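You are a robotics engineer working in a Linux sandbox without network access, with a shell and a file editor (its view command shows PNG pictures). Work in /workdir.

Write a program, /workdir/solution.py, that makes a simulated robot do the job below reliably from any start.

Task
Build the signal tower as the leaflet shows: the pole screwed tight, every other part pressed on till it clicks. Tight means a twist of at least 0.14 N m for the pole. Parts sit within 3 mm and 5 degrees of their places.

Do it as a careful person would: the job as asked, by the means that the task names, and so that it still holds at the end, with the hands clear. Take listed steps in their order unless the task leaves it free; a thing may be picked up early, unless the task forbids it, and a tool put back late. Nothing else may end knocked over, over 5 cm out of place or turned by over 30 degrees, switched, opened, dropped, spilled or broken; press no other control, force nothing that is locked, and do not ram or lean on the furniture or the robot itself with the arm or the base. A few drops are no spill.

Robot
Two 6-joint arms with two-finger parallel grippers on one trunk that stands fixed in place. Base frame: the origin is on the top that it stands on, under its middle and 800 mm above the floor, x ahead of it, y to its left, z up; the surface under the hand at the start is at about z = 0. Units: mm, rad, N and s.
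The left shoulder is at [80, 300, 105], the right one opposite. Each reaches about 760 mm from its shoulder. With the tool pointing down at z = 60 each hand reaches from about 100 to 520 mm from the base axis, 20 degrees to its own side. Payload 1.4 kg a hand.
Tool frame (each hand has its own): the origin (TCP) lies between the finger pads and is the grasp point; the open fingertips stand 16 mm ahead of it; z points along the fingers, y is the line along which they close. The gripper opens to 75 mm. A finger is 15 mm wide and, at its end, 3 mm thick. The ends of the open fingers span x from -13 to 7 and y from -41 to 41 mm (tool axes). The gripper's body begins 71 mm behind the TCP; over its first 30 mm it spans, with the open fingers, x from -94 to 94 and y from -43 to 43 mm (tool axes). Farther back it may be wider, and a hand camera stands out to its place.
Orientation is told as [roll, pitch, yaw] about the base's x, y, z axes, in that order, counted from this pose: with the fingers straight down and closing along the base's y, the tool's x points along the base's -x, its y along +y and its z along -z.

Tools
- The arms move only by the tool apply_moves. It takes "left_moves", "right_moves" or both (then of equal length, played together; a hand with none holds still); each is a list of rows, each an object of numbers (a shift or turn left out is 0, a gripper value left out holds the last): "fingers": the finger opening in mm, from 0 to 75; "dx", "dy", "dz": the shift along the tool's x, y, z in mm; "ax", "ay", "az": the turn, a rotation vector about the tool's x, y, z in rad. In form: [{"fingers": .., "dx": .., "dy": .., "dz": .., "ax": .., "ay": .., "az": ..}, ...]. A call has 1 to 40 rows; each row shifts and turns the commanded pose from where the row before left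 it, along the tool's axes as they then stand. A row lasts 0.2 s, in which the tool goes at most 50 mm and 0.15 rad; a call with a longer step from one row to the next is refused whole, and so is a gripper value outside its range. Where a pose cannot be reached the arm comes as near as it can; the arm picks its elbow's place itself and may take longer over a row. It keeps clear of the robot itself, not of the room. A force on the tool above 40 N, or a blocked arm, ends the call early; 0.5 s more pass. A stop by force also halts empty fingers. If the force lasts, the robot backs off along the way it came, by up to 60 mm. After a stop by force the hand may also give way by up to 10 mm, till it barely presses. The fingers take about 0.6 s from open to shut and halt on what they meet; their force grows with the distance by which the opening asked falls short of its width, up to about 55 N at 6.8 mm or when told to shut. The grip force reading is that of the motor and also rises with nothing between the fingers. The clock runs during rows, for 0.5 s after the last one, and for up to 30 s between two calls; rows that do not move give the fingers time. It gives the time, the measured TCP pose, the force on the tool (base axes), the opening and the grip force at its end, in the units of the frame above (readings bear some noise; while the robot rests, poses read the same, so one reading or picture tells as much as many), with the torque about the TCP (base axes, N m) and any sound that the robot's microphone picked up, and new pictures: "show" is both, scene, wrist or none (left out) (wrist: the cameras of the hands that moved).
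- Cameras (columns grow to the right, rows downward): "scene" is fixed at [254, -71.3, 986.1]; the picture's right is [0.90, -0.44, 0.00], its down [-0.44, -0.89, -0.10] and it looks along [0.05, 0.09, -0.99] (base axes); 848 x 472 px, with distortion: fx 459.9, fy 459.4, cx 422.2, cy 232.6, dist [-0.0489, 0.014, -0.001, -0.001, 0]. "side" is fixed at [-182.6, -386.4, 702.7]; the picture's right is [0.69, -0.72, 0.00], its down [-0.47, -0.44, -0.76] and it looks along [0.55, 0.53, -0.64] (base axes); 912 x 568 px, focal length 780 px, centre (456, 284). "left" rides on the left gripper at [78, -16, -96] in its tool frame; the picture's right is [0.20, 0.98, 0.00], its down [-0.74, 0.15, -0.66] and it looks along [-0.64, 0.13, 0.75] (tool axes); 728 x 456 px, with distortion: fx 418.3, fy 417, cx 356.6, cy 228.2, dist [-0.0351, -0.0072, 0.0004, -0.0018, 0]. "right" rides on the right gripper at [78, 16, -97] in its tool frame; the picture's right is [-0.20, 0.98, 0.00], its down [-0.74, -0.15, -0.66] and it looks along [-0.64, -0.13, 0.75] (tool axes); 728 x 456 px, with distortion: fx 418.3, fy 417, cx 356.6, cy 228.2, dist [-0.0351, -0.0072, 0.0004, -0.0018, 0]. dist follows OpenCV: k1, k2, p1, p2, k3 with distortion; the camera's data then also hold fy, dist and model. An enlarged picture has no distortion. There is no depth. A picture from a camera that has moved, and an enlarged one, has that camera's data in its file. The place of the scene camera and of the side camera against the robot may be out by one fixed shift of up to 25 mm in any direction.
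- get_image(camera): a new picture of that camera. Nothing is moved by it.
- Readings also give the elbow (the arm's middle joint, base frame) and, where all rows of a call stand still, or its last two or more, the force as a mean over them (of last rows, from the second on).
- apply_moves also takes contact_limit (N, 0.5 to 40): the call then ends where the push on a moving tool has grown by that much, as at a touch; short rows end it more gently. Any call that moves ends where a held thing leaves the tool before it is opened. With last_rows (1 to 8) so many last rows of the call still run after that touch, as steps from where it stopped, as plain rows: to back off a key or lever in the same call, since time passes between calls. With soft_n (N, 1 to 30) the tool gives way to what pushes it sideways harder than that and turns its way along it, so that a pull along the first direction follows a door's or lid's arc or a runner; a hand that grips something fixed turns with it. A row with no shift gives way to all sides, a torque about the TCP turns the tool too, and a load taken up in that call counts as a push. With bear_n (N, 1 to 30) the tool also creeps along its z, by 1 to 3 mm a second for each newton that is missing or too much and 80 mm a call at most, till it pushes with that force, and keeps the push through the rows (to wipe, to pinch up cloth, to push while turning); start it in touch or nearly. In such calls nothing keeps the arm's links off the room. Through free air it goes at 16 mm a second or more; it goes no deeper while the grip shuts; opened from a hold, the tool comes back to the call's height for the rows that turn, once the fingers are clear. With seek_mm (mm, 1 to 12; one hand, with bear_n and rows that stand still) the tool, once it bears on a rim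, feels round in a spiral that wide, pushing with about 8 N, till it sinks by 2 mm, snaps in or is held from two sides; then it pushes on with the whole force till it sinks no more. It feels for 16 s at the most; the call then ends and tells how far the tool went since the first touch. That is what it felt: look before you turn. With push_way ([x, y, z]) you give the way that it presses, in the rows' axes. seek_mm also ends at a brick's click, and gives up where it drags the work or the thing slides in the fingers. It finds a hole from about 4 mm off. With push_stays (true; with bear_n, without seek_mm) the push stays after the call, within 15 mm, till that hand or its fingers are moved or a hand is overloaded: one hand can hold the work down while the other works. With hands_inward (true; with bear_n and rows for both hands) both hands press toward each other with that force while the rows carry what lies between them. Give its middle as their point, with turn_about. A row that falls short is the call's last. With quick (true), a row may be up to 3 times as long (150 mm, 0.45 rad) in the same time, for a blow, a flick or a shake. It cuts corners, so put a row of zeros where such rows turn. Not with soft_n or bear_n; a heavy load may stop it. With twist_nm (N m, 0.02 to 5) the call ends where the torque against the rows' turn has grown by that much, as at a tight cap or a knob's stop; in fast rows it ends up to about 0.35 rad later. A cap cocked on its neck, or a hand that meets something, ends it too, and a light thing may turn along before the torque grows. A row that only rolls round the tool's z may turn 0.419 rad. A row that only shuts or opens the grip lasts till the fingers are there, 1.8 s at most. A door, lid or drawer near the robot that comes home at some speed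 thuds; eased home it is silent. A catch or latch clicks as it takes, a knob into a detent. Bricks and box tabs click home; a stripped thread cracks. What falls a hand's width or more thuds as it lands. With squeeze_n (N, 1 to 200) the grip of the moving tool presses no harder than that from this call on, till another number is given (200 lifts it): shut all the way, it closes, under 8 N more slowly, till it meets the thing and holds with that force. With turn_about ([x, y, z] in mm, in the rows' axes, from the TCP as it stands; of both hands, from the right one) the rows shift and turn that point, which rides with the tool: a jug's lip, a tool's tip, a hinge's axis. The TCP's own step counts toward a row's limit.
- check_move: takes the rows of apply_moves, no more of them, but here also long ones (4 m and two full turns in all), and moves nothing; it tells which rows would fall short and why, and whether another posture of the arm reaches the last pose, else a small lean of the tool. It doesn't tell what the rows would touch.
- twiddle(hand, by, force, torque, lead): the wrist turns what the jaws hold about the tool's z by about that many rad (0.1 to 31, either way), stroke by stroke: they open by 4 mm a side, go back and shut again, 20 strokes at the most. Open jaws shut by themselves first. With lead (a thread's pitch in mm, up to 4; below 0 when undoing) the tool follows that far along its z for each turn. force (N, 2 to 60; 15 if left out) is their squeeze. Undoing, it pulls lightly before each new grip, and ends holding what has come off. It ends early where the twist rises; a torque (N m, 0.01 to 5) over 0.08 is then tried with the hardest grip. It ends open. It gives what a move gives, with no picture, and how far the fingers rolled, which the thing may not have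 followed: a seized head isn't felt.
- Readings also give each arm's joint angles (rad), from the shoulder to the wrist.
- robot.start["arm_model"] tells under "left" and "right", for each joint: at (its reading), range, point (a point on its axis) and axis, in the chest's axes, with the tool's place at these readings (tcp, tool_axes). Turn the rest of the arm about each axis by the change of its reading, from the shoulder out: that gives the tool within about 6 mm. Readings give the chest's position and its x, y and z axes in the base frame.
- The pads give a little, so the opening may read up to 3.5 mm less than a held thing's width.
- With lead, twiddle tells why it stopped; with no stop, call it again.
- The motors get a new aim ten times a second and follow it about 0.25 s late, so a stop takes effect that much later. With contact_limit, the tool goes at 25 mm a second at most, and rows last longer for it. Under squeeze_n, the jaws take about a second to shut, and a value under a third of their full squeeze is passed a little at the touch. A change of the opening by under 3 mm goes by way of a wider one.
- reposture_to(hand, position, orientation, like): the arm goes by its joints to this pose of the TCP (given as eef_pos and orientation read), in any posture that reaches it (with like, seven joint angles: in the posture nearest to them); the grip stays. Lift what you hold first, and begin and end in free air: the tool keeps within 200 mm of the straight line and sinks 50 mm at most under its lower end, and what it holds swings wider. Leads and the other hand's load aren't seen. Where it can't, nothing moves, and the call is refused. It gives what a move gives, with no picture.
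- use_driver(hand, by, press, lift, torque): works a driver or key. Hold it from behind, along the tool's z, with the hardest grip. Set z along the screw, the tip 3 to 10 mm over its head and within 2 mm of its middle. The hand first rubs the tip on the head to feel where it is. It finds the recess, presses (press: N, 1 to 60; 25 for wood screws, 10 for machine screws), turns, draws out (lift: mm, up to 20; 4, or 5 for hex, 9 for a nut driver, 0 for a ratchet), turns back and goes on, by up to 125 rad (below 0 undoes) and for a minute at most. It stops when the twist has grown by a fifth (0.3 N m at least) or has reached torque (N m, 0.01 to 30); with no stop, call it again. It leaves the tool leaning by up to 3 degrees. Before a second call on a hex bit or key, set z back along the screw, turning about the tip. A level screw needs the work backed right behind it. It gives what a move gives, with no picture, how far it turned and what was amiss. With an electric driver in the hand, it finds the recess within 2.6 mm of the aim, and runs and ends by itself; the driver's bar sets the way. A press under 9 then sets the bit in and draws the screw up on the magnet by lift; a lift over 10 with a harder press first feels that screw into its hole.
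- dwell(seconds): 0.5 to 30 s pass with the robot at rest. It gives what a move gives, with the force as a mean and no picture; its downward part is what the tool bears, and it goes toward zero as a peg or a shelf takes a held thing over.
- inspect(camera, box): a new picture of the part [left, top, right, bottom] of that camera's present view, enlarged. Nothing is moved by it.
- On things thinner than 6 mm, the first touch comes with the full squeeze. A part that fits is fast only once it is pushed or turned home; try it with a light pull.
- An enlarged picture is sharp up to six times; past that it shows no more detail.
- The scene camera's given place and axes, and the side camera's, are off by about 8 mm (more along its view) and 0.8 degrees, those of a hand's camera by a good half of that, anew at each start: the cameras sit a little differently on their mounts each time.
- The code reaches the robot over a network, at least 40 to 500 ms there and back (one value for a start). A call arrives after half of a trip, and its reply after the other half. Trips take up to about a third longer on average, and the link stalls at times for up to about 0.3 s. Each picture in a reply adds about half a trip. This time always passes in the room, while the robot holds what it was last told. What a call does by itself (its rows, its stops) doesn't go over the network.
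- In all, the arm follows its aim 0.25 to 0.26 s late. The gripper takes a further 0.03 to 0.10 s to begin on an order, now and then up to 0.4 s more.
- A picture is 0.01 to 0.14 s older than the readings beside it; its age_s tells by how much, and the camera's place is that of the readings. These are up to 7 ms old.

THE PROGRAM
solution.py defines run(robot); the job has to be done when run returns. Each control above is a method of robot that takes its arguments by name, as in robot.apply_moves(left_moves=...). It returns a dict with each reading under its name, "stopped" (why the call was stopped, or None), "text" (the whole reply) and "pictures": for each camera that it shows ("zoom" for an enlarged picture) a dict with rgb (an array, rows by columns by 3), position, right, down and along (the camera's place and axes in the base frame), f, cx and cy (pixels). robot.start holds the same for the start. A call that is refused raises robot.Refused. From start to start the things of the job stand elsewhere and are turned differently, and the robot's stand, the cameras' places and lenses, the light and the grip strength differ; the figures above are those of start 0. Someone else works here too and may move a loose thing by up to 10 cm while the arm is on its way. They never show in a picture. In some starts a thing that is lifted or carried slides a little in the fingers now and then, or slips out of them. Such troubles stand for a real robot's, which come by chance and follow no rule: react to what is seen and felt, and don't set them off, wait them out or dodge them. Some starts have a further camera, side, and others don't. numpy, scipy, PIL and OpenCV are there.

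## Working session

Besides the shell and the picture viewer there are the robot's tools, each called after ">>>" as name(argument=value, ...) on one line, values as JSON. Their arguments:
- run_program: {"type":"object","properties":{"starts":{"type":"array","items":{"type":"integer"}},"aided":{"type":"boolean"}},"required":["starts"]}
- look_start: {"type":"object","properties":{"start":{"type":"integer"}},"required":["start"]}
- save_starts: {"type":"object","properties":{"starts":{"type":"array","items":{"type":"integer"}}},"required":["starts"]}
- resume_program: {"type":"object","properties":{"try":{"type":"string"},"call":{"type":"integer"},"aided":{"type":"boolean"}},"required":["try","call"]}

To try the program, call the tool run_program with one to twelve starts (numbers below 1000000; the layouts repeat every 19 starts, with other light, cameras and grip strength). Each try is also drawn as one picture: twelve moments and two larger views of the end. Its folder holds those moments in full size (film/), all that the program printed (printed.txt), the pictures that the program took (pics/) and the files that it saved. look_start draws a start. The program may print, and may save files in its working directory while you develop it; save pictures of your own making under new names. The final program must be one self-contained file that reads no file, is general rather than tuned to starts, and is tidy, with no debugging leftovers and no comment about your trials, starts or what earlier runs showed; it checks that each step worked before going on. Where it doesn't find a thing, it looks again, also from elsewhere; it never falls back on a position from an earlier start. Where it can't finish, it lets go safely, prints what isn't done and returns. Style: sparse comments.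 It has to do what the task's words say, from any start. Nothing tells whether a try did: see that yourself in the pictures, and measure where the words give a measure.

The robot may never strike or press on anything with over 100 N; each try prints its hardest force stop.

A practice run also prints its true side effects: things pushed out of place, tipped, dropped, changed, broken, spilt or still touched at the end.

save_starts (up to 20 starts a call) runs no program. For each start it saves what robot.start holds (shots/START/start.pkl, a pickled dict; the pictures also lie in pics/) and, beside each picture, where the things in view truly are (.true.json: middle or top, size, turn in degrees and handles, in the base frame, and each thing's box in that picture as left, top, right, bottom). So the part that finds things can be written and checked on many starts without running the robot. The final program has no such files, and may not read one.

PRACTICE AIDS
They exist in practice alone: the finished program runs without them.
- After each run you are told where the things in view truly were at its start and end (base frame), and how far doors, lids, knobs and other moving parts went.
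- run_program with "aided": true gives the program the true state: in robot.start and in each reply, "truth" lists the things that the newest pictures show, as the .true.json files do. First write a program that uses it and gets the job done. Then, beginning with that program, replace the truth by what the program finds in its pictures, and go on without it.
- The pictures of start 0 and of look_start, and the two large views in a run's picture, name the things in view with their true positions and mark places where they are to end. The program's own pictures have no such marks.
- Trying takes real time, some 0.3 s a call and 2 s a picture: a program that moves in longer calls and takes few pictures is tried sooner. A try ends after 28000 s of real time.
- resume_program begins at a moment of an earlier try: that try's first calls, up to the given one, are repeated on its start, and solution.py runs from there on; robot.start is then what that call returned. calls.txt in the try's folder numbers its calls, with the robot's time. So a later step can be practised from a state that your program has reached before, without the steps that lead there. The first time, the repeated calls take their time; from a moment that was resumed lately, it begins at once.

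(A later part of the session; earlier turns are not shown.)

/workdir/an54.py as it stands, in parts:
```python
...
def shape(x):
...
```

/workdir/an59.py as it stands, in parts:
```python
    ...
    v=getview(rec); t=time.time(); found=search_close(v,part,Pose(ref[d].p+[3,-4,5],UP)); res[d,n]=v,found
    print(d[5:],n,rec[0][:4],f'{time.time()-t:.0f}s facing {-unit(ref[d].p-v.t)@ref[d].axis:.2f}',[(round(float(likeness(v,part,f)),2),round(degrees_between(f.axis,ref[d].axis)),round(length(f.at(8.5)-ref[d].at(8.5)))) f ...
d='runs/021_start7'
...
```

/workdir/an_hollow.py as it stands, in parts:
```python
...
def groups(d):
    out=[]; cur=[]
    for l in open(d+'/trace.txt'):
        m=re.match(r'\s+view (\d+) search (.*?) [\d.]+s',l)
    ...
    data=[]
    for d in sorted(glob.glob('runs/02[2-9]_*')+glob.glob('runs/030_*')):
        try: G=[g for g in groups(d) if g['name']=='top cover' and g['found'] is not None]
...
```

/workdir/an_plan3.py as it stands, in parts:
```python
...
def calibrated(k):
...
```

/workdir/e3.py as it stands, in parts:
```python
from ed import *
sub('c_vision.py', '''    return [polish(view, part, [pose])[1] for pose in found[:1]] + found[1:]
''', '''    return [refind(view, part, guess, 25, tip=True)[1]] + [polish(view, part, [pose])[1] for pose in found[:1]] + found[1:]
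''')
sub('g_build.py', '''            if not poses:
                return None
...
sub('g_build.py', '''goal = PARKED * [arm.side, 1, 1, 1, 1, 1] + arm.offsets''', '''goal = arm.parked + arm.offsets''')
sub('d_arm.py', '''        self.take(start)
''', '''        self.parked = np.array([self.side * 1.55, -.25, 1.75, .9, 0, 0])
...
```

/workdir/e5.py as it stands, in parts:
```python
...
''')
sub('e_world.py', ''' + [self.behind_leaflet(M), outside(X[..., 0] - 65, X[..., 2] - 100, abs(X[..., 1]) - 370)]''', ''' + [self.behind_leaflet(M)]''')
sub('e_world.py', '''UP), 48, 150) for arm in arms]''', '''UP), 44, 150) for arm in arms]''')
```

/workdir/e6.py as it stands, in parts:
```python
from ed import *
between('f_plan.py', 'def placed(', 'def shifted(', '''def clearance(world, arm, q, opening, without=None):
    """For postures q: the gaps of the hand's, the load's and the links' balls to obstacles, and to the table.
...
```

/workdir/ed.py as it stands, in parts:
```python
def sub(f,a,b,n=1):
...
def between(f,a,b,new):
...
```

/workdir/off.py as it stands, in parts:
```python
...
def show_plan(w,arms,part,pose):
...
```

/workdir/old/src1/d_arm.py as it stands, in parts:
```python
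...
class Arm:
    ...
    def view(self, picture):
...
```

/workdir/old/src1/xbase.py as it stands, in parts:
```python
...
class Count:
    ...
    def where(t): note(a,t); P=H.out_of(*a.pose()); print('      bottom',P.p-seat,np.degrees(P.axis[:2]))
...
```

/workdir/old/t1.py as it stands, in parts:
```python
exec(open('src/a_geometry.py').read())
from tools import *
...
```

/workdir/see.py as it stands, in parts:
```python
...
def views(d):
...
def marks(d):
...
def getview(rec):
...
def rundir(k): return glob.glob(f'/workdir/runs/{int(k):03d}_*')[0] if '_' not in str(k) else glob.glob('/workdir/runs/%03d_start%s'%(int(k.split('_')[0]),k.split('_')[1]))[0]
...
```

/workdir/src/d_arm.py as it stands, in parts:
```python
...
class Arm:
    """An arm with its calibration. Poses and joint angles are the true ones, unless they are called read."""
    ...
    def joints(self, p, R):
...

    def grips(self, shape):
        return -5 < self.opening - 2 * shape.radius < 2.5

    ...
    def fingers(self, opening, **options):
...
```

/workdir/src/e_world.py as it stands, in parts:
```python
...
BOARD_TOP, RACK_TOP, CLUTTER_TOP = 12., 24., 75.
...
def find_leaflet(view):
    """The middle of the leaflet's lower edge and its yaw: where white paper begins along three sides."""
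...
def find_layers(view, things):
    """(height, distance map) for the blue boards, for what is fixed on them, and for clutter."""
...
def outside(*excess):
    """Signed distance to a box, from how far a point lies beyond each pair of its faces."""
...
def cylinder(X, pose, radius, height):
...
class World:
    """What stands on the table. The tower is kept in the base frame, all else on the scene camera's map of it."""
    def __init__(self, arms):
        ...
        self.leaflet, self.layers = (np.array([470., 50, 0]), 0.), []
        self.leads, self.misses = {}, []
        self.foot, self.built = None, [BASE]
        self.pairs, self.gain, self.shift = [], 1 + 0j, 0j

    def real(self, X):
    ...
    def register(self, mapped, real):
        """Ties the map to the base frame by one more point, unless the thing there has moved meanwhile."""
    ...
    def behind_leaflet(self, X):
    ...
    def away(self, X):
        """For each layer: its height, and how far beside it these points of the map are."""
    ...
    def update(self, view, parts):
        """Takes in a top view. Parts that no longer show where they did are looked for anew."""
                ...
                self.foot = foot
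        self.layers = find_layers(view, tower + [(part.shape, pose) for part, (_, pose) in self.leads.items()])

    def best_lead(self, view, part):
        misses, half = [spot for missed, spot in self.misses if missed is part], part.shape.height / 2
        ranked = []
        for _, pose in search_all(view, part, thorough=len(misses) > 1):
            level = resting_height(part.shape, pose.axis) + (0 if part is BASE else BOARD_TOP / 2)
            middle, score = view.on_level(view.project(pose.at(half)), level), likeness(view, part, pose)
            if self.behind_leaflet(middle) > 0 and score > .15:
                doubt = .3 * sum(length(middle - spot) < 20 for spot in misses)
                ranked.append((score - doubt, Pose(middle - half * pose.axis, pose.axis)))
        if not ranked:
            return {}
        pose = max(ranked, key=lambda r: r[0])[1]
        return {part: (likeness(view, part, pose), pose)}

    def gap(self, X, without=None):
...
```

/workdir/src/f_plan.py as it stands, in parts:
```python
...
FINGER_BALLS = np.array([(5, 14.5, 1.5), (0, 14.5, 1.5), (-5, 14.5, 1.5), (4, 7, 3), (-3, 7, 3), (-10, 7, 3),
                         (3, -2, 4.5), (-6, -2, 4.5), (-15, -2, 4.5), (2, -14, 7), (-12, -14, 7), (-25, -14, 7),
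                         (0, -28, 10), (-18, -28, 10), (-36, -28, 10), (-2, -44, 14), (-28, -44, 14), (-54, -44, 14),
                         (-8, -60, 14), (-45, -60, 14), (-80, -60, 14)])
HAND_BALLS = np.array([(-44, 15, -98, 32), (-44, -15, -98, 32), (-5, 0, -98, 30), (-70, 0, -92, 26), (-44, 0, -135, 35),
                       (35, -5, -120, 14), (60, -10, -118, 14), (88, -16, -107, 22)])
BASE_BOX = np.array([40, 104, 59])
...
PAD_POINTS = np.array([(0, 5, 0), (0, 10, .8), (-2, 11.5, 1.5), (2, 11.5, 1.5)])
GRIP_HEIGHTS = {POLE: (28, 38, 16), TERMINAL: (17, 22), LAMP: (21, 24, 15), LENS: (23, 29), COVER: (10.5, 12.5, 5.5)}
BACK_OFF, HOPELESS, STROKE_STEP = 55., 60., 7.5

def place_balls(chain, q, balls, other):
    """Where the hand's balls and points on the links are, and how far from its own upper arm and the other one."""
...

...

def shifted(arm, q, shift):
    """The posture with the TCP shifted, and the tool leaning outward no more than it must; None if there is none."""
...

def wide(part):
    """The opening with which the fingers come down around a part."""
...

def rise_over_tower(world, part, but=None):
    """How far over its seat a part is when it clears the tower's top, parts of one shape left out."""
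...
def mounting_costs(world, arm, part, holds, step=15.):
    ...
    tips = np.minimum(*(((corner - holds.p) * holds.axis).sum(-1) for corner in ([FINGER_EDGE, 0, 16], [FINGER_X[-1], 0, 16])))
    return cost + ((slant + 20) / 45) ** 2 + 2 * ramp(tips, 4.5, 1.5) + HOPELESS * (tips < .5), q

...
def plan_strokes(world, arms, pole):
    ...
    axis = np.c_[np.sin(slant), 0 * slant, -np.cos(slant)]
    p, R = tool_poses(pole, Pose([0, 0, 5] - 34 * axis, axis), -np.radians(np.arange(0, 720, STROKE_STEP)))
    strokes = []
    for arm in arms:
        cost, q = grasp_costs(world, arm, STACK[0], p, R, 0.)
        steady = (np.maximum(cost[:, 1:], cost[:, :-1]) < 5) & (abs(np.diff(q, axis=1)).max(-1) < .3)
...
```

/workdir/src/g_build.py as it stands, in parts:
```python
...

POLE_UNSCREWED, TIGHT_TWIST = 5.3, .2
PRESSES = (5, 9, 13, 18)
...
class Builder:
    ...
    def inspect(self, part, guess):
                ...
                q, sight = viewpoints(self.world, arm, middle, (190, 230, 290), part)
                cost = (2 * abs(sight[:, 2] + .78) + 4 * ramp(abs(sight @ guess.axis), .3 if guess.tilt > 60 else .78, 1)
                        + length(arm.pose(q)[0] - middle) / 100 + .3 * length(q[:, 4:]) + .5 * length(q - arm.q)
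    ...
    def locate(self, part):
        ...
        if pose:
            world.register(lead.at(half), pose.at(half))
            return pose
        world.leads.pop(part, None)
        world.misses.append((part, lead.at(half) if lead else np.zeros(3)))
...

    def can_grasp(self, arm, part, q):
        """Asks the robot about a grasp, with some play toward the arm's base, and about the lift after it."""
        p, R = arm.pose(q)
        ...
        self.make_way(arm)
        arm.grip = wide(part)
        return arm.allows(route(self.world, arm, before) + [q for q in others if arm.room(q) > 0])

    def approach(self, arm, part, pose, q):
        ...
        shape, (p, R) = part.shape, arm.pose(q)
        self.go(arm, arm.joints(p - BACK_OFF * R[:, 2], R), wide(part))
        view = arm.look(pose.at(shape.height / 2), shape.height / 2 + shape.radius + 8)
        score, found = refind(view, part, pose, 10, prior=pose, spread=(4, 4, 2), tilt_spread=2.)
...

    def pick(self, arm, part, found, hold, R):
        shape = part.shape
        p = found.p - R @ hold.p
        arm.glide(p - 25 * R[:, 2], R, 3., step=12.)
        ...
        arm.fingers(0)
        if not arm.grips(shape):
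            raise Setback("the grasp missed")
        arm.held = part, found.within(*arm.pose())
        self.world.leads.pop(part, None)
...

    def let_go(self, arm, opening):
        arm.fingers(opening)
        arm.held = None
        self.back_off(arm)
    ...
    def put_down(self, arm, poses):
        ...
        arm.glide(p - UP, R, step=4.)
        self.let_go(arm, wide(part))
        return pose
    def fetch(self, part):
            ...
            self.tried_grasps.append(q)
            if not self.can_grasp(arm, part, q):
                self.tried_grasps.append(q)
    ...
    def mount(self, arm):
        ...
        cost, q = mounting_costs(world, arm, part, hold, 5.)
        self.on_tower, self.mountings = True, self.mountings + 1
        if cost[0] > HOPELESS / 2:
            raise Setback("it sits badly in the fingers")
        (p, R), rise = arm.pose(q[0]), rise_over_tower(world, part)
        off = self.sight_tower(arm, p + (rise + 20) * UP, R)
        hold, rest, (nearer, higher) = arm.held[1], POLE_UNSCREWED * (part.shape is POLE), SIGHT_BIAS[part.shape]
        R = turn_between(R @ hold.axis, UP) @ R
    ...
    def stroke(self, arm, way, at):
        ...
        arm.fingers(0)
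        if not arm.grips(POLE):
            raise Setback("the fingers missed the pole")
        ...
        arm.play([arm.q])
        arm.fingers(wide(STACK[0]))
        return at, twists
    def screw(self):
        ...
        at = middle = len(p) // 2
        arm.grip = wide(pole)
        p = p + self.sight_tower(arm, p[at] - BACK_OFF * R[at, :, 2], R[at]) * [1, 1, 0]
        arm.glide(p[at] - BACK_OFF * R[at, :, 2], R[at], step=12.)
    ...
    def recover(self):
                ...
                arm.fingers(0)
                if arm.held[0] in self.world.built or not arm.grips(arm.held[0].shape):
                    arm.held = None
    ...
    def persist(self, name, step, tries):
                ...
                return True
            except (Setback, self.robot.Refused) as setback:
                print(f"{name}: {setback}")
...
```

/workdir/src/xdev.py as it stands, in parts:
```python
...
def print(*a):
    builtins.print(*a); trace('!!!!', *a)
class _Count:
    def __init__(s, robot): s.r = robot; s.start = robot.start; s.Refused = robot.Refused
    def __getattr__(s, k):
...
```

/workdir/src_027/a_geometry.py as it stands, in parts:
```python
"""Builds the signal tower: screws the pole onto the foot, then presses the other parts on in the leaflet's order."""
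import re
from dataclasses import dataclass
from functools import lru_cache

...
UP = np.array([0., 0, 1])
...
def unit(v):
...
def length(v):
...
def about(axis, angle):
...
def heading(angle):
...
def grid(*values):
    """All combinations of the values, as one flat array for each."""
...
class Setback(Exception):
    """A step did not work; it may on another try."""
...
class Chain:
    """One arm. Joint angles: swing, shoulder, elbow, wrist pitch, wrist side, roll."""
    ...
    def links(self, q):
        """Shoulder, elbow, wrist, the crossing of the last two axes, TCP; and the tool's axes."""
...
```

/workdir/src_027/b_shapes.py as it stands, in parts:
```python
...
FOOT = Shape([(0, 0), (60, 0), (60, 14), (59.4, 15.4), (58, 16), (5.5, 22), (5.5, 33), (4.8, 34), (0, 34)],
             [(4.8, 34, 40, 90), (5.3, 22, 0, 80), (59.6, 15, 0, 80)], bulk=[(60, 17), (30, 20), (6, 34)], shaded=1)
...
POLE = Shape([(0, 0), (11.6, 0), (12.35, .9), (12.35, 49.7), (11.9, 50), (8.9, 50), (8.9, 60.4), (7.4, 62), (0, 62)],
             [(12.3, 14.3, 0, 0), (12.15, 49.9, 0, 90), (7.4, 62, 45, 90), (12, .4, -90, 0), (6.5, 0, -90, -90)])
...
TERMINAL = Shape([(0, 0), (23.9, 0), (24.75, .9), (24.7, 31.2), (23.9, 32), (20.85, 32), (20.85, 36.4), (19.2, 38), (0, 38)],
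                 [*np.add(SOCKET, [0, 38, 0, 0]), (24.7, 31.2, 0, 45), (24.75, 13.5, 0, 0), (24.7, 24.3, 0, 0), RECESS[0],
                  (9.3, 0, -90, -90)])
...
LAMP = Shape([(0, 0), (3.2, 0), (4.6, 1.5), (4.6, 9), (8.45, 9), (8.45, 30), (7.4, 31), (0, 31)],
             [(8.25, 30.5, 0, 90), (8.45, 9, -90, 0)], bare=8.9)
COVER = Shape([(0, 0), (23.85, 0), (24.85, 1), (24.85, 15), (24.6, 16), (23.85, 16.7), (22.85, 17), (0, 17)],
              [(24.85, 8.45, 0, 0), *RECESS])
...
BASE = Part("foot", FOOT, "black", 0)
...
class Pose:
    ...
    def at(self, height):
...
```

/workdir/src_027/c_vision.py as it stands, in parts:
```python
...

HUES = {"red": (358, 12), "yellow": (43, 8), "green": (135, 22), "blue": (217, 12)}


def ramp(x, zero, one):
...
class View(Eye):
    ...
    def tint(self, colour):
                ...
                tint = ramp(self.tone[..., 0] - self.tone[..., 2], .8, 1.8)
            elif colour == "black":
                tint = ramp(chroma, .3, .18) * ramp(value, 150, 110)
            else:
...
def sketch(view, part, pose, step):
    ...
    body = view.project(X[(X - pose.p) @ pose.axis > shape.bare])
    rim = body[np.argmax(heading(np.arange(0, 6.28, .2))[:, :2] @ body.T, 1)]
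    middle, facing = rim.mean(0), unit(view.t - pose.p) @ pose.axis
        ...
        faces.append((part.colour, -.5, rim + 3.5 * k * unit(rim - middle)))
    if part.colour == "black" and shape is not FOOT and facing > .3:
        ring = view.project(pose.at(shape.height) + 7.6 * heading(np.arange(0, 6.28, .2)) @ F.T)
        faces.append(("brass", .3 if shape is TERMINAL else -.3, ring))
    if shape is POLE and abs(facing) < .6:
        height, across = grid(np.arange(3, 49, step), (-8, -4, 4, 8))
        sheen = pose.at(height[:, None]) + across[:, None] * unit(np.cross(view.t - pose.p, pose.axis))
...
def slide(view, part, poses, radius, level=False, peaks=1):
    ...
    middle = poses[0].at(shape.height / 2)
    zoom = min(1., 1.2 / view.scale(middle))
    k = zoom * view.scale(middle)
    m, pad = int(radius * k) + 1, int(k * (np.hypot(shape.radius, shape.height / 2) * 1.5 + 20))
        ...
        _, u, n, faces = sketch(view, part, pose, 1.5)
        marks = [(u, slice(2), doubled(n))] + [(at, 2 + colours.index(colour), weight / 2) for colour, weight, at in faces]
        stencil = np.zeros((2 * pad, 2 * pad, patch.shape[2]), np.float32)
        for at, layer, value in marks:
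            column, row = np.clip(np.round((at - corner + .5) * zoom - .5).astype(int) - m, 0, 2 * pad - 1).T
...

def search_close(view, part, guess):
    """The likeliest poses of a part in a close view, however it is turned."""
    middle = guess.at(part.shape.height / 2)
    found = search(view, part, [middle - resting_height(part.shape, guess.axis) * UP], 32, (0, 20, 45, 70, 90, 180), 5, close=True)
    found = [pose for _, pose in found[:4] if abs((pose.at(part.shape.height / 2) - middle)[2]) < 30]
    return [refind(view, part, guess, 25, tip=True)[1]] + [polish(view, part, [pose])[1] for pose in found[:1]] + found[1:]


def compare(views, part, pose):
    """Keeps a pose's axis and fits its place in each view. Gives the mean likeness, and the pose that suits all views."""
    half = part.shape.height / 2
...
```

```bash
cd /workdir; cp -r src src_030; cat ed.py; python - <<'E'
from ed import *
# vision
sub('c_vision.py','''            elif colour == "black":
                tint = ramp(chroma''','''            elif colour == "rough":
                tint = self.contrast[..., 0] / (self.contrast[..., 0] + .1)
            elif colour == "black":
                tint = ramp(chroma''')
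sub('c_vision.py','''    if part.colour == "black" and shape is not FOOT and facing > .3:
        ring = view.project(pose.at(shape.height) + 7.6 * heading(np.arange(0, 6.28, .2)) @ F.T)
        faces.append(("brass", .3 if shape is TERMINAL else -.3, ring))
''','''    if part.colour == "black" and shape is not FOOT and facing > .3:
        rings = view.project(pose.at(shape.height) + np.multiply.outer([7.6, 12, 14, 16, 18, 20], ROUND @ F.T))
        faces.append(("brass", .3 if shape is TERMINAL else -.3, rings[0]))
        faces += [("rough", -.8, np.vstack(rings[1:]))] * (shape is COVER)
''')
sub('c_vision.py','''    rim = body[np.argmax(heading(np.arange(0, 6.28, .2))[:, :2] @ body.T, 1)]''','''    rim = body[np.argmax(ROUND[:, :2] @ body.T, 1)]''')
sub('c_vision.py','''"blue": (217, 12)}
''','''"blue": (217, 12)}
ROUND = heading(np.arange(0, 6.28, .2))
''')
sub('c_vision.py','''    zoom = min(1., 1.2 / view.scale(middle))
''','''    if (middle - view.t) @ view.R[:, 2] < 60:
        return [(0., pose) for pose in poses]
    zoom = min(1., 1.2 / view.scale(middle))
''')
sub('c_vision.py','''        marks = [(u, slice(2), doubled(n))] + [(at, 2 + colours.index(colour), weight / 2) for colour, weight, at in faces]
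''','''        marks = [(u, slice(2), doubled(n))]
        marks += [(at, 2 + colours.index(colour), weight / 2) for colour, weight, at in faces if colour in colours]
''')
between('c_vision.py','def search_close','def compare','''def search_close(view, part, guess):
    """The likeliest poses of a part in a close view, however it is turned; the best one also end for end."""
    height, middle = part.shape.height, guess.at(part.shape.height / 2)
    found = search(view, part, [middle - resting_height(part.shape, guess.axis) * UP], 32, (0, 20, 45, 70, 90, 180), 5, close=True)
    found = [pose for _, pose in found[:4] if length((pose.at(height / 2) - middle) / [70, 70, 30]) < 1]
    starts = [start for pose in found[:1] for start in (pose, Pose(pose.at(height), -pose.axis))]
    return [refind(view, part, guess, 25, tip=True)[1]] + [polish(view, part, [start])[1] for start in starts] + found[1:]


''')
# novelty
sub('e_world.py','''        self.leads, self.misses = {}, []
''','''        self.leads, self.misses, self.latest, self.earlier = {}, [], None, None
''')
sub('e_world.py','''        self.layers = find_layers(view, tower + [(part.shape, pose) for part, (_, pose) in self.leads.items()])

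    def best_lead(self, view, part):
        misses, half = [spot for missed, spot in self.misses if missed is part], part.shape.height / 2
        ranked = []
        for _, pose in search_all(view, part, thorough=len(misses) > 1):
            level = resting_height(part.shape, pose.axis) + (0 if part is BASE else BOARD_TOP / 2)
            middle, score = view.on_level(view.project(pose.at(half)), level), likeness(view, part, pose)
            if self.behind_leaflet(middle) > 0 and score > .15:
                doubt = .3 * sum(length(middle - spot) < 20 for spot in misses)
                ranked.append((score - doubt, Pose(middle - half * pose.axis, pose.axis)))
''','''        self.layers = find_layers(view, tower + [(part.shape, pose) for part, (_, pose) in self.leads.items()])
        self.latest, self.earlier = view, self.earlier or view

    def best_lead(self, view, part):
        """Edges that were there before the part got lost count less, and so do spots where it was sought in vain."""
        misses, half = [spot for missed, spot in self.misses if missed is part], part.shape.height / 2
        fresh, ranked, lost = copy(view), [], bool(self.earlier) and part is not BASE
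        if lost:
            fresh.grain = view.grain - .5 * self.earlier.grain
        for _, pose in search_all(fresh, part, thorough=lost):
            level = resting_height(part.shape, pose.axis) + (0 if part is BASE else BOARD_TOP / 2)
            middle = view.on_level(view.project(pose.at(half)), level)
            if self.behind_leaflet(middle) > 0 and likeness(view, part, pose) > .15:
                doubt = .3 * sum(length(middle - spot) < 20 for spot in misses)
                ranked.append((likeness(fresh, part, pose) - doubt, Pose(middle - half * pose.axis, pose.axis)))
''')
sub('a_geometry.py','''import re
''','''import re
from copy import copy
''')
sub('g_build.py','''            world.register(lead.at(half), pose.at(half))
            return pose''','''            world.register(lead.at(half), pose.at(half))
            world.earlier = world.latest
            return pose''')
E
cat > an_lost.py <<'E'
from see import *
import re,time
# after each test drop: is the part found in the next survey?
for d in sorted(glob.glob('runs/030_*')):
    L=open(d+'/trace.txt').read().split('\n'); V=None; last=None; want=None
    for i,l in enumerate(L):
        m=re.match(r'!!!! putting on the (.*): (TEST DROP|stopped.*left the tool)',l)
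        if m: want=m.group(1)
        m=re.match(r'\s+survey view (\d+) \S+ foot \[([^\]]*)\]',l)
        if m:
            n=int(m.group(1))
            if want:
                V=V or views(d); part=[p for p in STACK if p.name==want][0]
                truth=next(x for x in L[i:] if x.startswith('  inspect '+want)).split('truth')[1]
                class Rb: start=load(int(d.split('start')[1])%19)
                w=World([Arm(Rb,'left'),Arm(Rb,'right')]); v=getview(V[n]); w.leaflet=find_leaflet(v); w.earlier=getview(V[last])
                foot=[p for s,p in marks(d)[n] if s is FOOT][0].p*[1,1,0]
                v.blockers=[solid(p.shape,Pose(foot+p.seat*UP,UP),3.) for p in STACK[:STACK.index(part)]]
                t=time.time(); r=w.best_lead(v,part).get(part)
                old=re.search(want+r' [^|]*',L[i+1]); 
                print(d[5:],want,'| old',old and old.group(0)[len(want):],'| new',r and (round(float(r[0]),2),r[1].at(part.shape.height/2)[:2].round(),round(r[1].tilt)),'| truth',truth,f'{time.time()-t:.0f}s',flush=True)
                want=None
            last=n
E
export OMP_NUM_THREADS=1 OPENBLAS_NUM_THREADS=1; python an_lost.py
```

```text
def sub(f,a,b,n=1):
    f='/workdir/src/'+f if '/' not in f else f
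    s=open(f).read(); assert s.count(a)>=1,(f,a); assert n!=1 or s.count(a)==1,('many',f,a); open(f,'w').write(s.replace(a,b))
def between(f,a,b,new):
    f='/workdir/src/'+f if '/' not in f else f
    s=open(f).read(); i=s.index(a); j=len(s) if b is None else s.index(b,i+1); open(f,'w').write(s[:i]+new+s[j:])
030_start38 terminal unit | old  0.74 [378 261] 0 | new (0.74, array([382., 269.]), 0) | truth  (array([377., 261.,  31.]), 0) 16s
030_start41 terminal unit | old  0.29 [320 133] 21 | new (0.48, array([320., 217.]), 92) | truth  (array([325., 238.,  37.]), 90) 21s
030_start41 green lens | old  0.80 [407 -92] 1 | new (0.8, array([ 397., -108.]), 179) | truth  (array([404., -91.,  24.]), 0) 2s
030_start41 red lamp | old  0.65 [467 130] 94 | new (0.65, array([455., 113.]), 94) | truth  (array([464., 133.,   8.]), 90) 2s
030_start41 red lens | old  0.65 [335 -19] 3 | new (0.8, array([334., -39.]), 178) | truth  (array([339., -19.,  24.]), 180) 3s
030_start41 top cover | old  0.95 [224 138] 23 | new (0.75, array([213., 115.]), 21) | truth  (array([218., 139.,  21.]), 180) 14s
030_start45 pole | old  0.67 [426 153] 95 | new (0.67, array([416., 156.]), 95) | truth  (array([430., 153.,  13.]), 90) 18s
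030_start45 terminal unit | old  0.80 [443 118] 0 | new (0.8, array([426., 120.]), 0) | truth  (array([440., 117.,  19.]), 0) 19s
030_start45 green lamp | old  0.75 [400 184] 1 | new (0.75, array([384., 185.]), 1) | truth  (array([397., 182.,  16.]), 0) 1s
030_start45 yellow lamp | old  0.66 [346 234] 91 | new (0.66, array([335., 238.]), 91) | truth  (array([344., 233.,  21.]), 90) 1s
030_start45 red lens | old  0.60 [ 308 -235] 6 | new (0.78, array([ 294., -229.]), 174) | truth  (array([ 309., -235.,   27.]), 174) 2s
030_start49 terminal unit | old  0.65 [299 293] 0 | new (0.65, array([279., 269.]), 0) | truth  (array([299., 293.,  31.]), 0) 15s
030_start49 red lamp | old  0.27 [ 254 -114] 11 | new (0.22, array([520.,  98.]), 32) | truth  (array([319.,  33., 204.]), 0) 1s
030_start49 red lens | old  0.68 [150 165] 97 | new (0.68, array([133., 140.]), 97) | truth  (array([148., 163.,  25.]), 90) 2s
030_start49 top cover | old  0.94 [338 201] 17 | new (0.86, array([314., 177.]), 14) | truth  (array([335., 202.,  21.]), 0) 13s
030_start50 green lamp | old  0.45 [347 425] 89 | new (0.45, array([346., 407.]), 89) | truth  (array([349., 431.,  12.]), 90) 1s
030_start50 green lens | old  0.62 [280 175] 90 | new (0.58, array([271., 161.]), 90) | truth  (array([278., 177.,  25.]), 90) 2s
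030_start50 yellow lens | old  0.87 [319 -74] 1 | new (0.87, array([309., -86.]), 1) | truth  (array([318., -75.,  36.]), 0) 2s
030_start50 red lamp | old  0.56 [515 381] 91 | new (0.56, array([509., 354.]), 91) | truth  (array([517., 381.,   9.]), 90) 1s
030_start52 terminal unit | old  0.75 [327 181] 0 | new (0.75, array([334., 184.]), 0) | truth  (array([324., 180.,  31.]), 0) 16s
030_start52 green lens | old  0.64 [208 -98] 7  | new (0.77, array([199., -91.]), 172) | truth  (array([192., -99.,  27.]), 171) 1s
030_start52 yellow lens | old  0.51 [204 -75] 88 | new (0.51, array([207., -75.]), 88) | truth  (array([201., -81.,  25.]), 90) 2s
030_start52 red lamp | old  0.23 [494  70] 86 | new (0.23, array([494.,  57.]), 24) | truth  (array([337.,  64.,   9.]), 90) 1s
030_start52 red lens | old  0.72 [294 -78] 3 | new (0.86, array([287., -71.]), 179) | truth  (array([282., -78.,  24.]), 180) 2s
030_start52 top cover | old  0.98 [209 173] 26 | new (0.85, array([216., 174.]), 24) | truth  (array([208., 173.,  21.]), 0) 13s
030_start54 pole | old  0.50 [201 432] 6 | new (0.42, array([446., 124.]), 86) | truth  (array([449., 139.,  13.]), 90) 15s
030_start54 yellow lamp | old  0.57 [330 110] 93 | new (0.63, array([325.,  90.]), 27) | truth  (array([332., 112.,   9.]), 90) 1s
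030_start54 yellow lens | old  0.36 [ 168 -215] 2 | new (0.77, array([ 186., -218.]), 23) | truth  (array([ 177., -208.,   32.]), 23) 3s
030_start54 red lamp | old  0.59 [384  92] 87 | new (0.59, array([386.,  79.]), 87) | truth  (array([387.,  94.,   9.]), 90) 1s
030_start54 red lens | old  0.58 [462  -7] 5 | new (0.66, array([457., -18.]), 176) | truth  (array([458.,  -7.,  30.]), 135) 2s
```

```bash
cd /workdir; python - <<'E'
from ed import *
sub('g_build.py','''.3 if guess.tilt > 60 else .78, 1)''','''.3 if abs(guess.axis[2]) < .5 else .78, 1)''')
# hand model
sub('f_plan.py','''HAND_BALLS = np.array([(-44, 15, -98, 32), (-44, -15, -98, 32), (-5, 0, -98, 30), (-70, 0, -92, 26), (-44, 0, -135, 35),
                       (35, -5, -120, 14), (60, -10, -118, 14), (88, -16, -107, 22)])''','''HAND_BALLS = np.array([(-44, 15, -98, 32), (-44, -15, -98, 32), (-5, 0, -98, 30), (-77, 18, -87, 20), (-77, -18, -87, 20),
                       (-44, 0, -135, 35), (35, -5, -120, 14), (60, -10, -118, 14), (88, -16, -107, 22)])''')
between('f_plan.py','def place_balls','def shifted','''def place_balls(chain, q, centres, other):
    """Where the hand's balls and points on the links are, and how far from its own upper arm and the other one."""
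    shoulder, elbow, wrist, cross, p, R = chain.links(q)
    hand, count = p[..., None, :] + centres @ np.swapaxes(R, -1, -2), centres.shape[-2]
    forearm = np.stack([cross, wrist, *(elbow + k * (wrist - elbow) for k in (0, .25, .5, .75)), (shoulder + elbow) / 2], -2)
    X = np.concatenate([hand, forearm], -2)
    gap = np.minimum(cylinder(X, other, 38, Chain.UPPER + 60), length(X - other.p) - 60)
    d, upper = hand - shoulder[..., None, :], unit(elbow - shoulder)[..., None, :]
    own = np.minimum(length(d - upper * np.clip((d * upper).sum(-1, keepdims=True), 0, Chain.UPPER)) - 32,
                     length(d + 12 * heading(q[..., :1]) + 8 * UP) - np.where(centres[..., 0] > 50, 51, 58))
    gap[..., :count] = np.minimum(gap[..., :count], own)
    return X, gap


def clearance(world, arm, q, opening, without=None):
    """For postures q: the gaps of the hand's, the load's and the links' balls to obstacles, and to the table.

    The robot keeps clear of itself, and of a box round each arm's base, by its readings. Those gaps count double.
    """
    x, z, r = FINGER_BALLS.T
    balls = [np.c_[x, side * r, z, r] for side in (1, -1)] + [HAND_BALLS * [1, arm.side, 1, 1]]
    if arm.held and arm.held[0] is not without:
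        shape, hold = arm.held[0].shape, arm.held[1]
        balls += [[(*hold.at(h), shape.radius * 1.15) for h in shape.height * np.array([.3, .7])]]
    balls = np.vstack(balls)
    travel = np.outer(np.repeat([.5, -.5, 0], [len(r), len(r), len(balls) - 2 * len(r)]), [0, 1, 0])
    centres = balls[:, :3] + np.multiply.outer(opening, travel)
    X, gap = place_balls(arm.chain, q, centres, world.parked[-arm.side])
    read, read_gap = place_balls(arm.nominal, q - arm.offsets, centres, world.parked[-arm.side])
    box = outside(*np.moveaxis(abs(abs(read) - abs(arm.nominal.base) * [1, 1, 0]) - BASE_BOX, -1, 0))
    radii = np.r_[balls[:, 3], [45] * (X.shape[-2] - len(balls))]
    return np.minimum(2 * (np.min([gap, read_gap, box], 0) - radii), world.gap(X, without) - radii), X[..., 2] - radii


''')
between('f_plan.py','def wide(part)','def rise_over_tower','''def endwise(hold):
    return abs(hold.axis[..., 1]) > .7


def span(part, hold):
    """A part's width between the pads."""
    return np.where(endwise(hold), part.shape.height, 2 * part.shape.radius)


def wide(part, hold):
    """The opening with which the fingers come down around a part."""
    return np.minimum(span(part, hold) + 15, 75)


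def holds_of(part):
    """The ways to hold a part, as poses in the tool's frame, and what speaks against each.

    A slim part that has rolled against something can be taken by its ends.
    """
    shape = part.shape
    axes = [*about(1, -np.radians(np.arange(-170, 181, 10))) @ -UP] + [(0, 1, 0), (0, -1, 0)] * (shape.radius < 15)
    n, point, height = grid(range(len(axes)), range(len(PAD_POINTS)), GRIP_HEIGHTS[shape])
    axis, (x, z, cost) = np.array(axes)[n], PAD_POINTS[point].T
    ends = abs(axis[:, 1])
    cost, height = cost + abs(height - height[0]) / 12 + 6 * ends, np.where(ends, shape.height / 2, height)
    return Pose(np.c_[x, 0 * x, z] - height[:, None] * axis, axis), cost


def tool_poses(pose, holds, turns):
    """Tool poses, by hold and by turn about the part's axis, that put the held part in a pose."""
    level = unit(np.cross(pose.axis, UP + [1e-3, 0, 0]))
    outer = np.array([np.cross(level, pose.axis), level, pose.axis]).T @ about(2, turns)
    across = unit(np.cross([1e-4, 1, 0], holds.axis))
    inner = np.stack([across, np.cross(holds.axis, across), holds.axis], -2).reshape(-1, 1, 3, 3)
    R = outer @ inner
    return pose.p - (R @ holds.p.reshape(-1, 1, 3, 1))[..., 0], R


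def grasp_costs(world, arm, part, holds, p, R, rise, floor=0.):
    """How awkward and how tight each tool pose is, with room to back off and to lift by rise. Also gives the postures."""
    q = np.array([arm.joints(p + shift, R) for shift in (0, -BACK_OFF / 2 * R[..., 2], -BACK_OFF * R[..., 2], rise * UP)])
    room = arm.room(q).min(0)
    fine, cost = room > .02, np.full(room.shape, np.inf)
    gaps, heights = clearance(world, arm, q[:, fine], np.ravel(wide(part, holds))[np.nonzero(fine)[0]], part)
    gaps = np.minimum(gaps, heights - floor)
    finger = np.interp(FINGER_BALLS[:, 1], [-40, 7], [14, 4])
    wanted = np.r_[finger, finger, [20] * (gaps.shape[-1] - 2 * len(finger))]
    cost[fine] = (3 * (np.maximum(1 - gaps / wanted, 0) ** 2).sum(-1).max(0) + 25 * (gaps.min((0, -1)) < -1)
                  + np.interp(room[fine], [.02, .06, .12, .2], [15, 2.5, .7, 0]) + .15 * (q[0, fine, 4:] ** 2).sum(-1))
    return cost, q[0]


def best_grasps(world, arm, part, pose, holds, step=15., rise=30., failed=()):
    """For each hold of a part in a pose: the least cost, and the posture that has it. Postures that failed cost more.

    The fingers keep above the part's lowest point, as it may look higher over the table than it is.
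    """
    floor = np.clip(pose.at(part.shape.height / 2)[2] - resting_height(part.shape, pose.axis), 0, 20)
    cost, q = grasp_costs(world, arm, part, holds, *tool_poses(pose, holds, np.radians(np.arange(0, 360, step))), rise, floor)
    cost += sum(12 * ramp(length(np.nan_to_num(q) - other), .6, .2) for other in failed)
    return cost.min(1), q[np.arange(len(q)), cost.argmin(1)]


''')
sub('f_plan.py','''    return cost + ((slant + 20) / 45) ** 2 + 2 * ramp(tips, 4.5, 1.5) + HOPELESS * (tips < .5), q''','''    return np.where((tips < .5) | endwise(holds), np.inf, cost + ((slant + 20) / 45) ** 2 + 2 * ramp(tips, 4.5, 1.5)), q''')
sub('f_plan.py','''    p, R = tool_poses(pole, Pose([0, 0, 5] - 34 * axis, axis), -np.radians(np.arange(0, 720, STROKE_STEP)))
''','''    holds = Pose([0, 0, 5] - 34 * axis, axis)
    p, R = tool_poses(pole, holds, -np.radians(np.arange(0, 720, STROKE_STEP)))
''')
sub('f_plan.py','''grasp_costs(world, arm, STACK[0], p, R, 0.)''','''grasp_costs(world, arm, STACK[0], holds, p, R, 0.)''')
sub('d_arm.py','''    def grips(self, shape):
        return -5 < self.opening - 2 * shape.radius < 2.5''','''    def grips(self, width):
        return -5 < self.opening - width < 2.5''')
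# builder
sub('g_build.py','''    def can_grasp(self, arm, part, q):
''','''    def can_grasp(self, arm, q, opening):
''')
sub('g_build.py','''        arm.grip = wide(part)
        return arm.allows''','''        arm.grip = opening
        return arm.allows''')
sub('g_build.py','''R[:, 2], R), wide(part))
        view''','''R[:, 2], R))
        view''')
sub('g_build.py','''    def pick(self, arm, part, found, hold, R):
        shape = part.shape
        p =''','''    def pick(self, arm, part, found, hold, R):
        p =''')
sub('g_build.py','''        if not arm.grips(shape):
            raise Setback("the grasp missed")''','''        if not arm.grips(span(part, hold)):
            raise Setback("the grasp missed")''')
sub('g_build.py','''        if not arm.grips(shape):
            raise Setback("it slipped out")
''','''        if not arm.grips(span(part, hold)):
            raise Setback("it slipped out")
        if endwise(hold):
            return
''')
sub('g_build.py','''    def let_go(self, arm, opening):
        arm.fingers(opening)
''','''    def let_go(self, arm):
        arm.fingers(wide(*arm.held))
''')
sub('g_build.py','''self.let_go(arm, wide(part))''','''self.let_go(arm)''',2)
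sub('g_build.py','''self.can_grasp(arm, part, q):''','''self.can_grasp(arm, q, wide(part, hold)):''')
sub('g_build.py','''        if not arm.grips(POLE):''','''        if not arm.grips(2 * POLE.radius):''')
sub('g_build.py','''        arm.fingers(wide(STACK[0]))''','''        arm.fingers(AROUND_POLE)''')
sub('g_build.py','''        arm.grip = wide(pole)
''','''        arm.grip = AROUND_POLE
''')
sub('g_build.py','''POLE_UNSCREWED, TIGHT_TWIST = 5.3, .2''','''POLE_UNSCREWED, AROUND_POLE, TIGHT_TWIST = 5.3, 40., .2''')
sub('g_build.py','''not arm.grips(arm.held[0].shape):''','''not arm.grips(span(*arm.held)):''')
sub('g_build.py','''        self.on_tower, self.mountings = True, self.mountings + 1
        if cost[0] > HOPELESS / 2:
            raise Setback("it sits badly in the fingers")
''','''        if cost[0] > HOPELESS / 2:
            self.mountings = 0
            raise Setback("it sits badly in the fingers")
        self.on_tower, self.mountings = True, self.mountings + 1
''')
sub('g_build.py','''            except (Setback, self.robot.Refused) as setback:''','''            except Exception as setback:''')
sub('xdev.py','''    builtins.print(*a); trace('!!!!', *a)
''','''    builtins.print(*a); trace('!!!!', *a)
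    if sys.exc_info()[0] not in (None, Setback): trace(traceback.format_exc()); builtins.print('EXCEPTION', sys.exc_info()[0])
''')
E
grep -n 'wide(\|grips(' src/*.py | grep -v 'def '; cat > an_plans.py <<'E'
from an_plan3 import *
import time
for k in sys.argv[1:]:
    w,arms,V=calibrated(k); print(k,'foot',w.foot.round())
    for n,part in enumerate(STACK):
        w.built=[BASE]+STACK[:n]
        if part in w.leads:
            pose=w.leads[part][1]; half=part.shape.height/2
            if pose.tilt>70:
                ax=unit(pose.axis*[1,1,0]); m=pose.at(half); on=w.away(m[None])[0][1][0]<0; m[2]=part.shape.radius+12*on; pose=Pose(m-half*ax,ax)
            show_plan(w,arms,part,Pose(w.real(pose.p),pose.axis))
E
export OMP_NUM_THREADS=1 OPENBLAS_NUM_THREADS=1; python an_plans.py 27_16 25_18 | sed -E 's/ +/ /g'
```

```text
src/f_plan.py:139:    gaps, heights = clearance(world, arm, q[:, fine], np.ravel(wide(part, holds))[np.nonzero(fine)[0]], part)
src/g_build.py:180:        if not arm.grips(span(part, hold)):
src/g_build.py:191:        if not arm.grips(span(part, hold)):
src/g_build.py:200:        arm.fingers(wide(*arm.held))
src/g_build.py:231:            if not self.can_grasp(arm, q, wide(part, hold)):
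src/g_build.py:354:        if not arm.grips(2 * POLE.radius):
src/g_build.py:400:                if arm.held[0] in self.world.built or not arm.grips(span(*arm.held)):
27_16 foot [229. 38. 0.]Traceback (most recent call last):
  File "/workdir/an_plans.py", line 11, in <module>
    show_plan(w,arms,part,Pose(w.real(pose.p),pose.axis))
    ~~~~~~~~~^^^^^^^^^^^^^^^^^^^^^^^^^^^^^^^^^^^^^^^^^^^^
  File "/workdir/off.py", line 10, in show_plan
    try: arm,hold,q,st=plan_grasp(w,arms,part,pose,[])
                       ~~~~~~~~~~^^^^^^^^^^^^^^^^^^^^^
  File "/workdir/src/f_plan.py", line 189, in plan_grasp
    holds, own = holds_of(part)
                 ~~~~~~~~^^^^^^
  File "/workdir/src/f_plan.py", line 116, in holds_of
    axes = [*about(1, -np.radians(np.arange(-170, 181, 10))) @ -UP] + [(0, 1, 0), (0, -1, 0)] * (shape.radius < 15)
                                                                      ~~~~~~~~~~~~~~~~~~~~~~~~^~~~~~~~~~~~~~~~~~~~~
TypeError: can't multiply sequence by non-int of type 'numpy.bool'
```

```bash
cd /workdir; python - <<'E'
from ed import *
sub('f_plan.py','''* (shape.radius < 15)''','''* (shape in (LAMP, POLE))''')
E
export OMP_NUM_THREADS=1 OPENBLAS_NUM_THREADS=1; python an_plans.py 27_16 25_18 | sed -E 's/ +/ /g'; grep -h ' plan ' runs/027_start16/trace.txt runs/025_start18/trace.txt | sed -E 's/ +/ /g' | cut -c1-150 | head -40
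cat > an_end2.py <<'E'
from an_plan3 import *
w,arms,V=calibrated('30_50'); part=STACK[6]; w.built=[BASE]+STACK[:6]
w.update(getview(V[112]),STACK[6:]); w.pairs=[]; w.register(w.leads[BASE][1].p,np.array([391.1,140.3,0])); w.gain=1.02+.022j; w.shift=complex(391.1,140.3)-w.gain*complex(*w.leads[BASE][1].p[:2])
M=marks(rundir('30_50')); pose=M[116][0][1]; print(pose)
o=show_plan(w,arms,part,pose); print(o[1]); print(best_grasps(w,o[0],part,o[3],o[1])); show_plan(w,arms,part,o[3])
E
python an_end2.py
```

```text
27_16 foot [229. 38. 0.]
pole [137. 280. 12.] 90 left slant 100.0 [-39.42 -0. 4.9 ] q [-23. -16. 146. 65. 10. 25.] pick [34.81] mount [inf] ('staging', array([415.5 , 126.85, 12.35]), array([-0.5 , -0.87, 0. ]))
terminal unit [274. 302. 26.] 1 left slant -20.0 [ 7.52 0. 25.67] q [ 1. -18. 140. 39. 4. 13.] pick [0.01] mount [0.] None
green lamp [388. 353. 22.] 1 left slant -20.0 [ 8.21 0. 27.55] q [ 9. 8. 117. 35. 1. -2.] pick [0.] mount [0.15] None
green lens [314. -93. 30.] 1 right slant -20.0 [ 7.87 0. 26.61] q [ 41. 5. 120. 36. 3. 9.] pick [0.] mount [0.] None
yellow lamp [425. 299. 22.] 1 left slant -30.0 [10.5 0. 28.19] q [ 1. 6. 122. 22. -3. -5.] pick [0.] mount [0.11] None
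yellow lens [ 151. -223. 24.] 90 left slant 110.0 [-21.61 0. -2.87] q [-71. 39. 81. 39. -14. 108.] pick [1.13] mount [inf] ('staging', array([388. , 79.22, 24.5 ]), array([0.5 , 0.87, 0. ]))
red lamp [355. 230. 22.] 1 left slant -30.0 [10.5 0. 28.19] q [-11. -8. 135. 23. -4. -4.] pick [0.] mount [0.22] None
red lens [454. -22. 24.] 90 right slant -80.0 [22.65 0. 8.99] q [ 46. 51. 57. 68. -17. 48.] pick [0.99] mount [1.85] None
top cover [209. 224. 20.] 14 left slant -40.0 [10.03 0. 21.08] q [-13. -28. 146. 56. -26. -84.] pick [0.35] mount [0.2] None
25_18 foot [257. 107. 0.]
pole [401. 380. 37.] 1 left slant -10.0 [ 4.86 0. 32.57] q [ 15. 18. 102. 51. 6. 27.] pick [0.03] mount [0.05] None
terminal unit [386. 250. 25.] 1 left slant -20.0 [ 7.52 0. 25.67] q [ -7. 6. 119. 36. -1. -2.] pick [0.] mount [0.] None
green lamp [148. 216. 8.] 90 left slant -60.0 [18.78 -0. 23.5 ] q [ 16. -9. 150. 61. -21. 42.] pick [4.9] mount [1.09] None
green lens [213. -12. 32.] 5 left slant -20.0 [ 7.87 0. 26.61] q [-67. 7. 117. 35. 6. 2.] pick [0.] mount [0.] None
yellow lamp [399. 343. 22.] 1 left slant -30.0 [10.5 0. 28.19] q [ 7. -0. 127. 24. 4. 5.] pick [0.] mount [0.11] None
yellow lens [ 358. -148. 30.] 1 left slant -30.0 [11.5 0. 24.92] q [-57. 42. 70. 39. 1. 2.] pick [0.] mount [0.05] None
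red lamp [501. 321. 22.] 1 left slant -40.0 [13.5 0. 26.09] q [ 3. 13. 117. 9. 3. 3.] pick [0.] mount [0.36] None
red lens [449. -36. 30.] 0 left slant -40.0 [14.78 0. 22.62] q [-40. 28. 96. 16. -4. -5.] pick [0.] mount [0.2] None
top cover [280. 331. 22.] 20 left slant -40.0 [10.03 0. 21.08] q [ 19. -17. 138. 54. -24. -102.] pick [1.19] mount [0.31] None
 plan pole 9.3s left slant 80.0 [-27.6 0. 14.9] q [-46. -19. 147. 67. 28. 46.] pick [4.2] mount [166.3] ('staging', array([415.5, 126.8, 12.3]), array
 plan pole 7.0s left slant 100.0 [-13.8 0. 8.7] q [-17. -10. 139. 65. 12. 17.] pick [9.2] mount [inf] ('staging', array([415.5, 126.8, 12.3]), array([
 plan pole 5.2s left slant 110.0 [-17. -0. 6.] q [ 17. 6. 133. 71. -19. -31.] pick [11.3] mount [inf] ('staging', array([415.5, 126.8, 12.3]), array([
 plan pole 5.9s left slant 90.0 [-30. -0. 11.5] q [-38. -14. 144. 67. 25. 39.] pick [5.6] mount [inf] ('staging', array([415.5, 126.8, 12.3]), array([
 plan pole 6.7s left slant 100.0 [-37.4 0. 3.4] q [ 34. 7. 139. 73. -27. -50.] pick [15.9] mount [inf] ('staging', array([415.5, 126.8, 12.3]), array(
 plan pole 5.4s left slant 80.0 [-37.4 0. 16.6] q [-57. -3. 145. 72. 33. 60.] pick [18.2] mount [inf] ('staging', array([415.5, 126.8, 12.3]), array([
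 plan pole 5.6s left slant 110.0 [-17. -0. 6.] q [ 17. 6. 133. 71. -19. -31.] pick [11.5] mount [inf] ('staging', array([415.5, 126.8, 12.3]), array([
 plan pole 5.4s left slant 90.0 [-30. -0. 11.5] q [-37. -14. 144. 68. 24. 39.] pick [5.5] mount [inf] ('staging', array([415.5, 126.8, 12.3]), array([
 plan pole 5.9s left slant 90.0 [-30. -0. 11.5] q [-37. -13. 144. 67. 24. 38.] pick [5.6] mount [inf] ('staging', array([415.5, 126.8, 12.3]), array([
 plan pole 2.9s left slant -60.0 [24.2 0. 24. ] q [-48. 41. 83. 66. 29. -70.] pick [0.5] mount [1.4] None
 plan terminal unit 1.8s left slant -10.0 [ 3. 0. 21.7] q [ -1. -8. 132. 47. -0. -3.] pick [0.] mount [0.] None
 plan green lamp 1.3s left slant -20.0 [ 8.2 0. 27.6] q [ 8. 9. 117. 35. 5. 14.] pick [0.] mount [0.2] None
 plan green lens 1.1s right slant -20.0 [ 7.9 0. 26.6] q [ 42. 3. 120. 37. -2. -6.] pick [0.] mount [0.] None
 plan yellow lamp 1.1s left slant -30.0 [10.5 0. 28.2] q [ -2. 5. 121. 24. 5. 7.] pick [0.] mount [0.1] None
 plan yellow lens 0.9s right slant 70.0 [-25.3 0. 21.4] q [ 88. -22. 145. 68. -33. -49.] pick [5.7] mount [5.6] None
 plan yellow lens 3.5s left slant -140.0 [16.8 0. -6.1] q [-68. 57. 56. 54. -40. 108.] pick [7.2] mount [inf] ('staging', array([360. , 4. , 24.5]), a
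 plan yellow lens 3.7s left slant -140.0 [16.8 0. -6.1] q [-68. 57. 56. 54. -40. 108.] pick [7.2] mount [inf] ('staging', array([360. , 4. , 24.5]), a
 plan yellow lens 2.9s left slant -140.0 [16.8 0. -6.1] q [-68. 57. 56. 54. -40. 108.] pick [7.2] mount [inf] ('staging', array([360. , 4. , 24.5]), a
 plan yellow lens 2.9s left slant 120.0 [-17.9 0. 0. ] q [-78. 32. 104. -16. -19. -10.] pick [32.4] mount [inf] ('staging', array([388. , 79.2, 24.5])
 plan yellow lens 3.0s left slant 130.0 [-17.6 0. -9.8] q [-73. 56. 50. 51. -48. -62.] pick [32.4] mount [inf] ('staging', array([388. , 79.2, 24.5]),
 plan yellow lens 3.1s left slant 120.0 [-19.9 0. -6.5] q [-75. 36. 96. -8. -34. -21.] pick [34.8] mount [inf] ('staging', array([388. , 79.2, 24.5]),
 plan yellow lens 3.2s left slant -140.0 [16.8 0. -6.1] q [-68. 57. 56. 54. -40. 108.] pick [7.2] mount [inf] ('staging', array([360. , 4. , 24.5]), a
 plan yellow lens 3.3s left slant 130.0 [-17.6 0. -9.8] q [-73. 56. 50. 51. -48. -62.] pick [32.4] mount [inf] ('staging', array([388. , 79.2, 24.5]),
 plan yellow lens 3.3s left slant 130.0 [-24.2 -0. -7.1] q [-76. 38. 87. 10. -29. -26.] pick [32.6] mount [inf] ('staging', array([339.2, -32. , 24.5]
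 plan yellow lens 3.2s left slant 120.0 [-17.9 0. 0. ] q [-78. 32. 104. -16. -19. -10.] pick [32.4] mount [inf] ('staging', array([388. , 79.2, 24.5])
 plan yellow lens 3.3s left slant 130.0 [-22.2 0. -13.6] q [-75. 42. 78. 19. -36. -35.] pick [31.1] mount [inf] ('staging', array([388. , 79.2, 24.5])
 plan yellow lens 2.7s left slant 130.0 [-17.6 0. -9.8] q [-73. 51. 60. 41. -45. -53.] pick [32.7] mount [inf] ('staging', array([388. , 79.2, 24.5]),
 plan yellow lens 2.7s left slant 130.0 [-22.2 0. -13.6] q [-75. 42. 78. 19. -36. -35.] pick [31.1] mount [inf] ('staging', array([388. , 79.2, 24.5])
 plan yellow lens 2.8s left slant 130.0 [-17.6 0. -9.8] q [-73. 51. 60. 41. -45. -53.] pick [32.7] mount [inf] ('staging', array([388. , 79.2, 24.5]),
 plan yellow lens 2.8s left slant 130.0 [-22.2 0. -13.6] q [-75. 42. 78. 19. -36. -35.] pick [31.1] mount [inf] ('staging', array([388. , 79.2, 24.5])
 plan yellow lens 3.0s left slant 110.0 [-19.6 0. 3.6] q [-74. 34. 110. -31. -32. -12.] pick [47.3] mount [inf] ('staging', array([412. , 120.8, 24.5]
 plan yellow lens 2.9s right slant -140.0 [ 18.6 0. -17.2] q [ 21. 13. 135. 73. 5. -7.] pick [66.] mount [inf] ('staging', array([388. , 79.2, 24.5]),
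 plan yellow lens 3.8s left slant 120.0 [-17.9 0. 0. ] q [-76. 34. 100. -11. -29. -18.] pick [31.5] mount [inf] ('staging', array([388. , 79.2, 24.5])
 plan yellow lens 3.9s left slant 130.0 [-22.2 0. -13.6] q [-75. 42. 78. 19. -36. -37.] pick [30.6] mount [inf] ('staging', array([388. , 79.2, 24.5])
 plan yellow lens 3.9s right slant -140.0 [ 18.6 0. -17.2] q [ 20. 11. 136. 73. 4. -9.] pick [61.4] mount [inf] ('staging', array([388. , 79.2, 24.5])
 plan yellow lens 3.7s left slant 110.0 [-29.3 -0. 1.6] q [-79. 33. 116. -41. -15. -5.] pick [63.8] mount [inf] ('staging', array([412. , 120.8, 24.5]
 plan yellow lens 3.8s left slant 120.0 [-17.9 0. 0. ] q [-76. 34. 100. -11. -29. -18.] pick [31.5] mount [inf] ('staging', array([388. , 79.2, 24.5])
 plan yellow lens 2.8s left slant 130.0 [-22.2 0. -13.6] q [-75. 42. 78. 19. -36. -37.] pick [30.6] mount [inf] ('staging', array([388. , 79.2, 24.5])
 plan yellow lens 2.9s right slant -140.0 [ 18.6 0. -17.2] q [ 20. 11. 136. 73. 4. -9.] pick [61.4] mount [inf] ('staging', array([388. , 79.2, 24.5])
 plan yellow lens 3.2s left slant 110.0 [-29.3 -0. 1.6] q [-79. 33. 116. -41. -15. -5.] pick [63.8] mount [inf] ('staging', array([412. , 120.8, 24.5]
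Pose(p=array([518.88, 367.39,   9.8 ]), axis=array([-0.14,  0.99,  0.01]))
red lamp [517. 383.  10.] 89 left slant 180.0 [  2.  -15.5  11.5] q [10. 27. 98. 26. -0. -2.] pick [0.38] mount [inf] ('staging', array([186.58, 172.25,   8.45]), array([0.87, 0.5 , 0.  ]))
Pose(p=array([  2. , -15.5,  11.5]), axis=array([0., 1., 0.]))
(array([0.01]), array([[-0.79, -0.08,  2.33,  0.89,  0.  , -0.26]]))
red lamp [200. 180.   8.] 90 left slant -70.0 [20.55 -0.   19.71] q [-16.   5. 131.  58. -14.  44.] pick [0.4] mount [1.31] None
```

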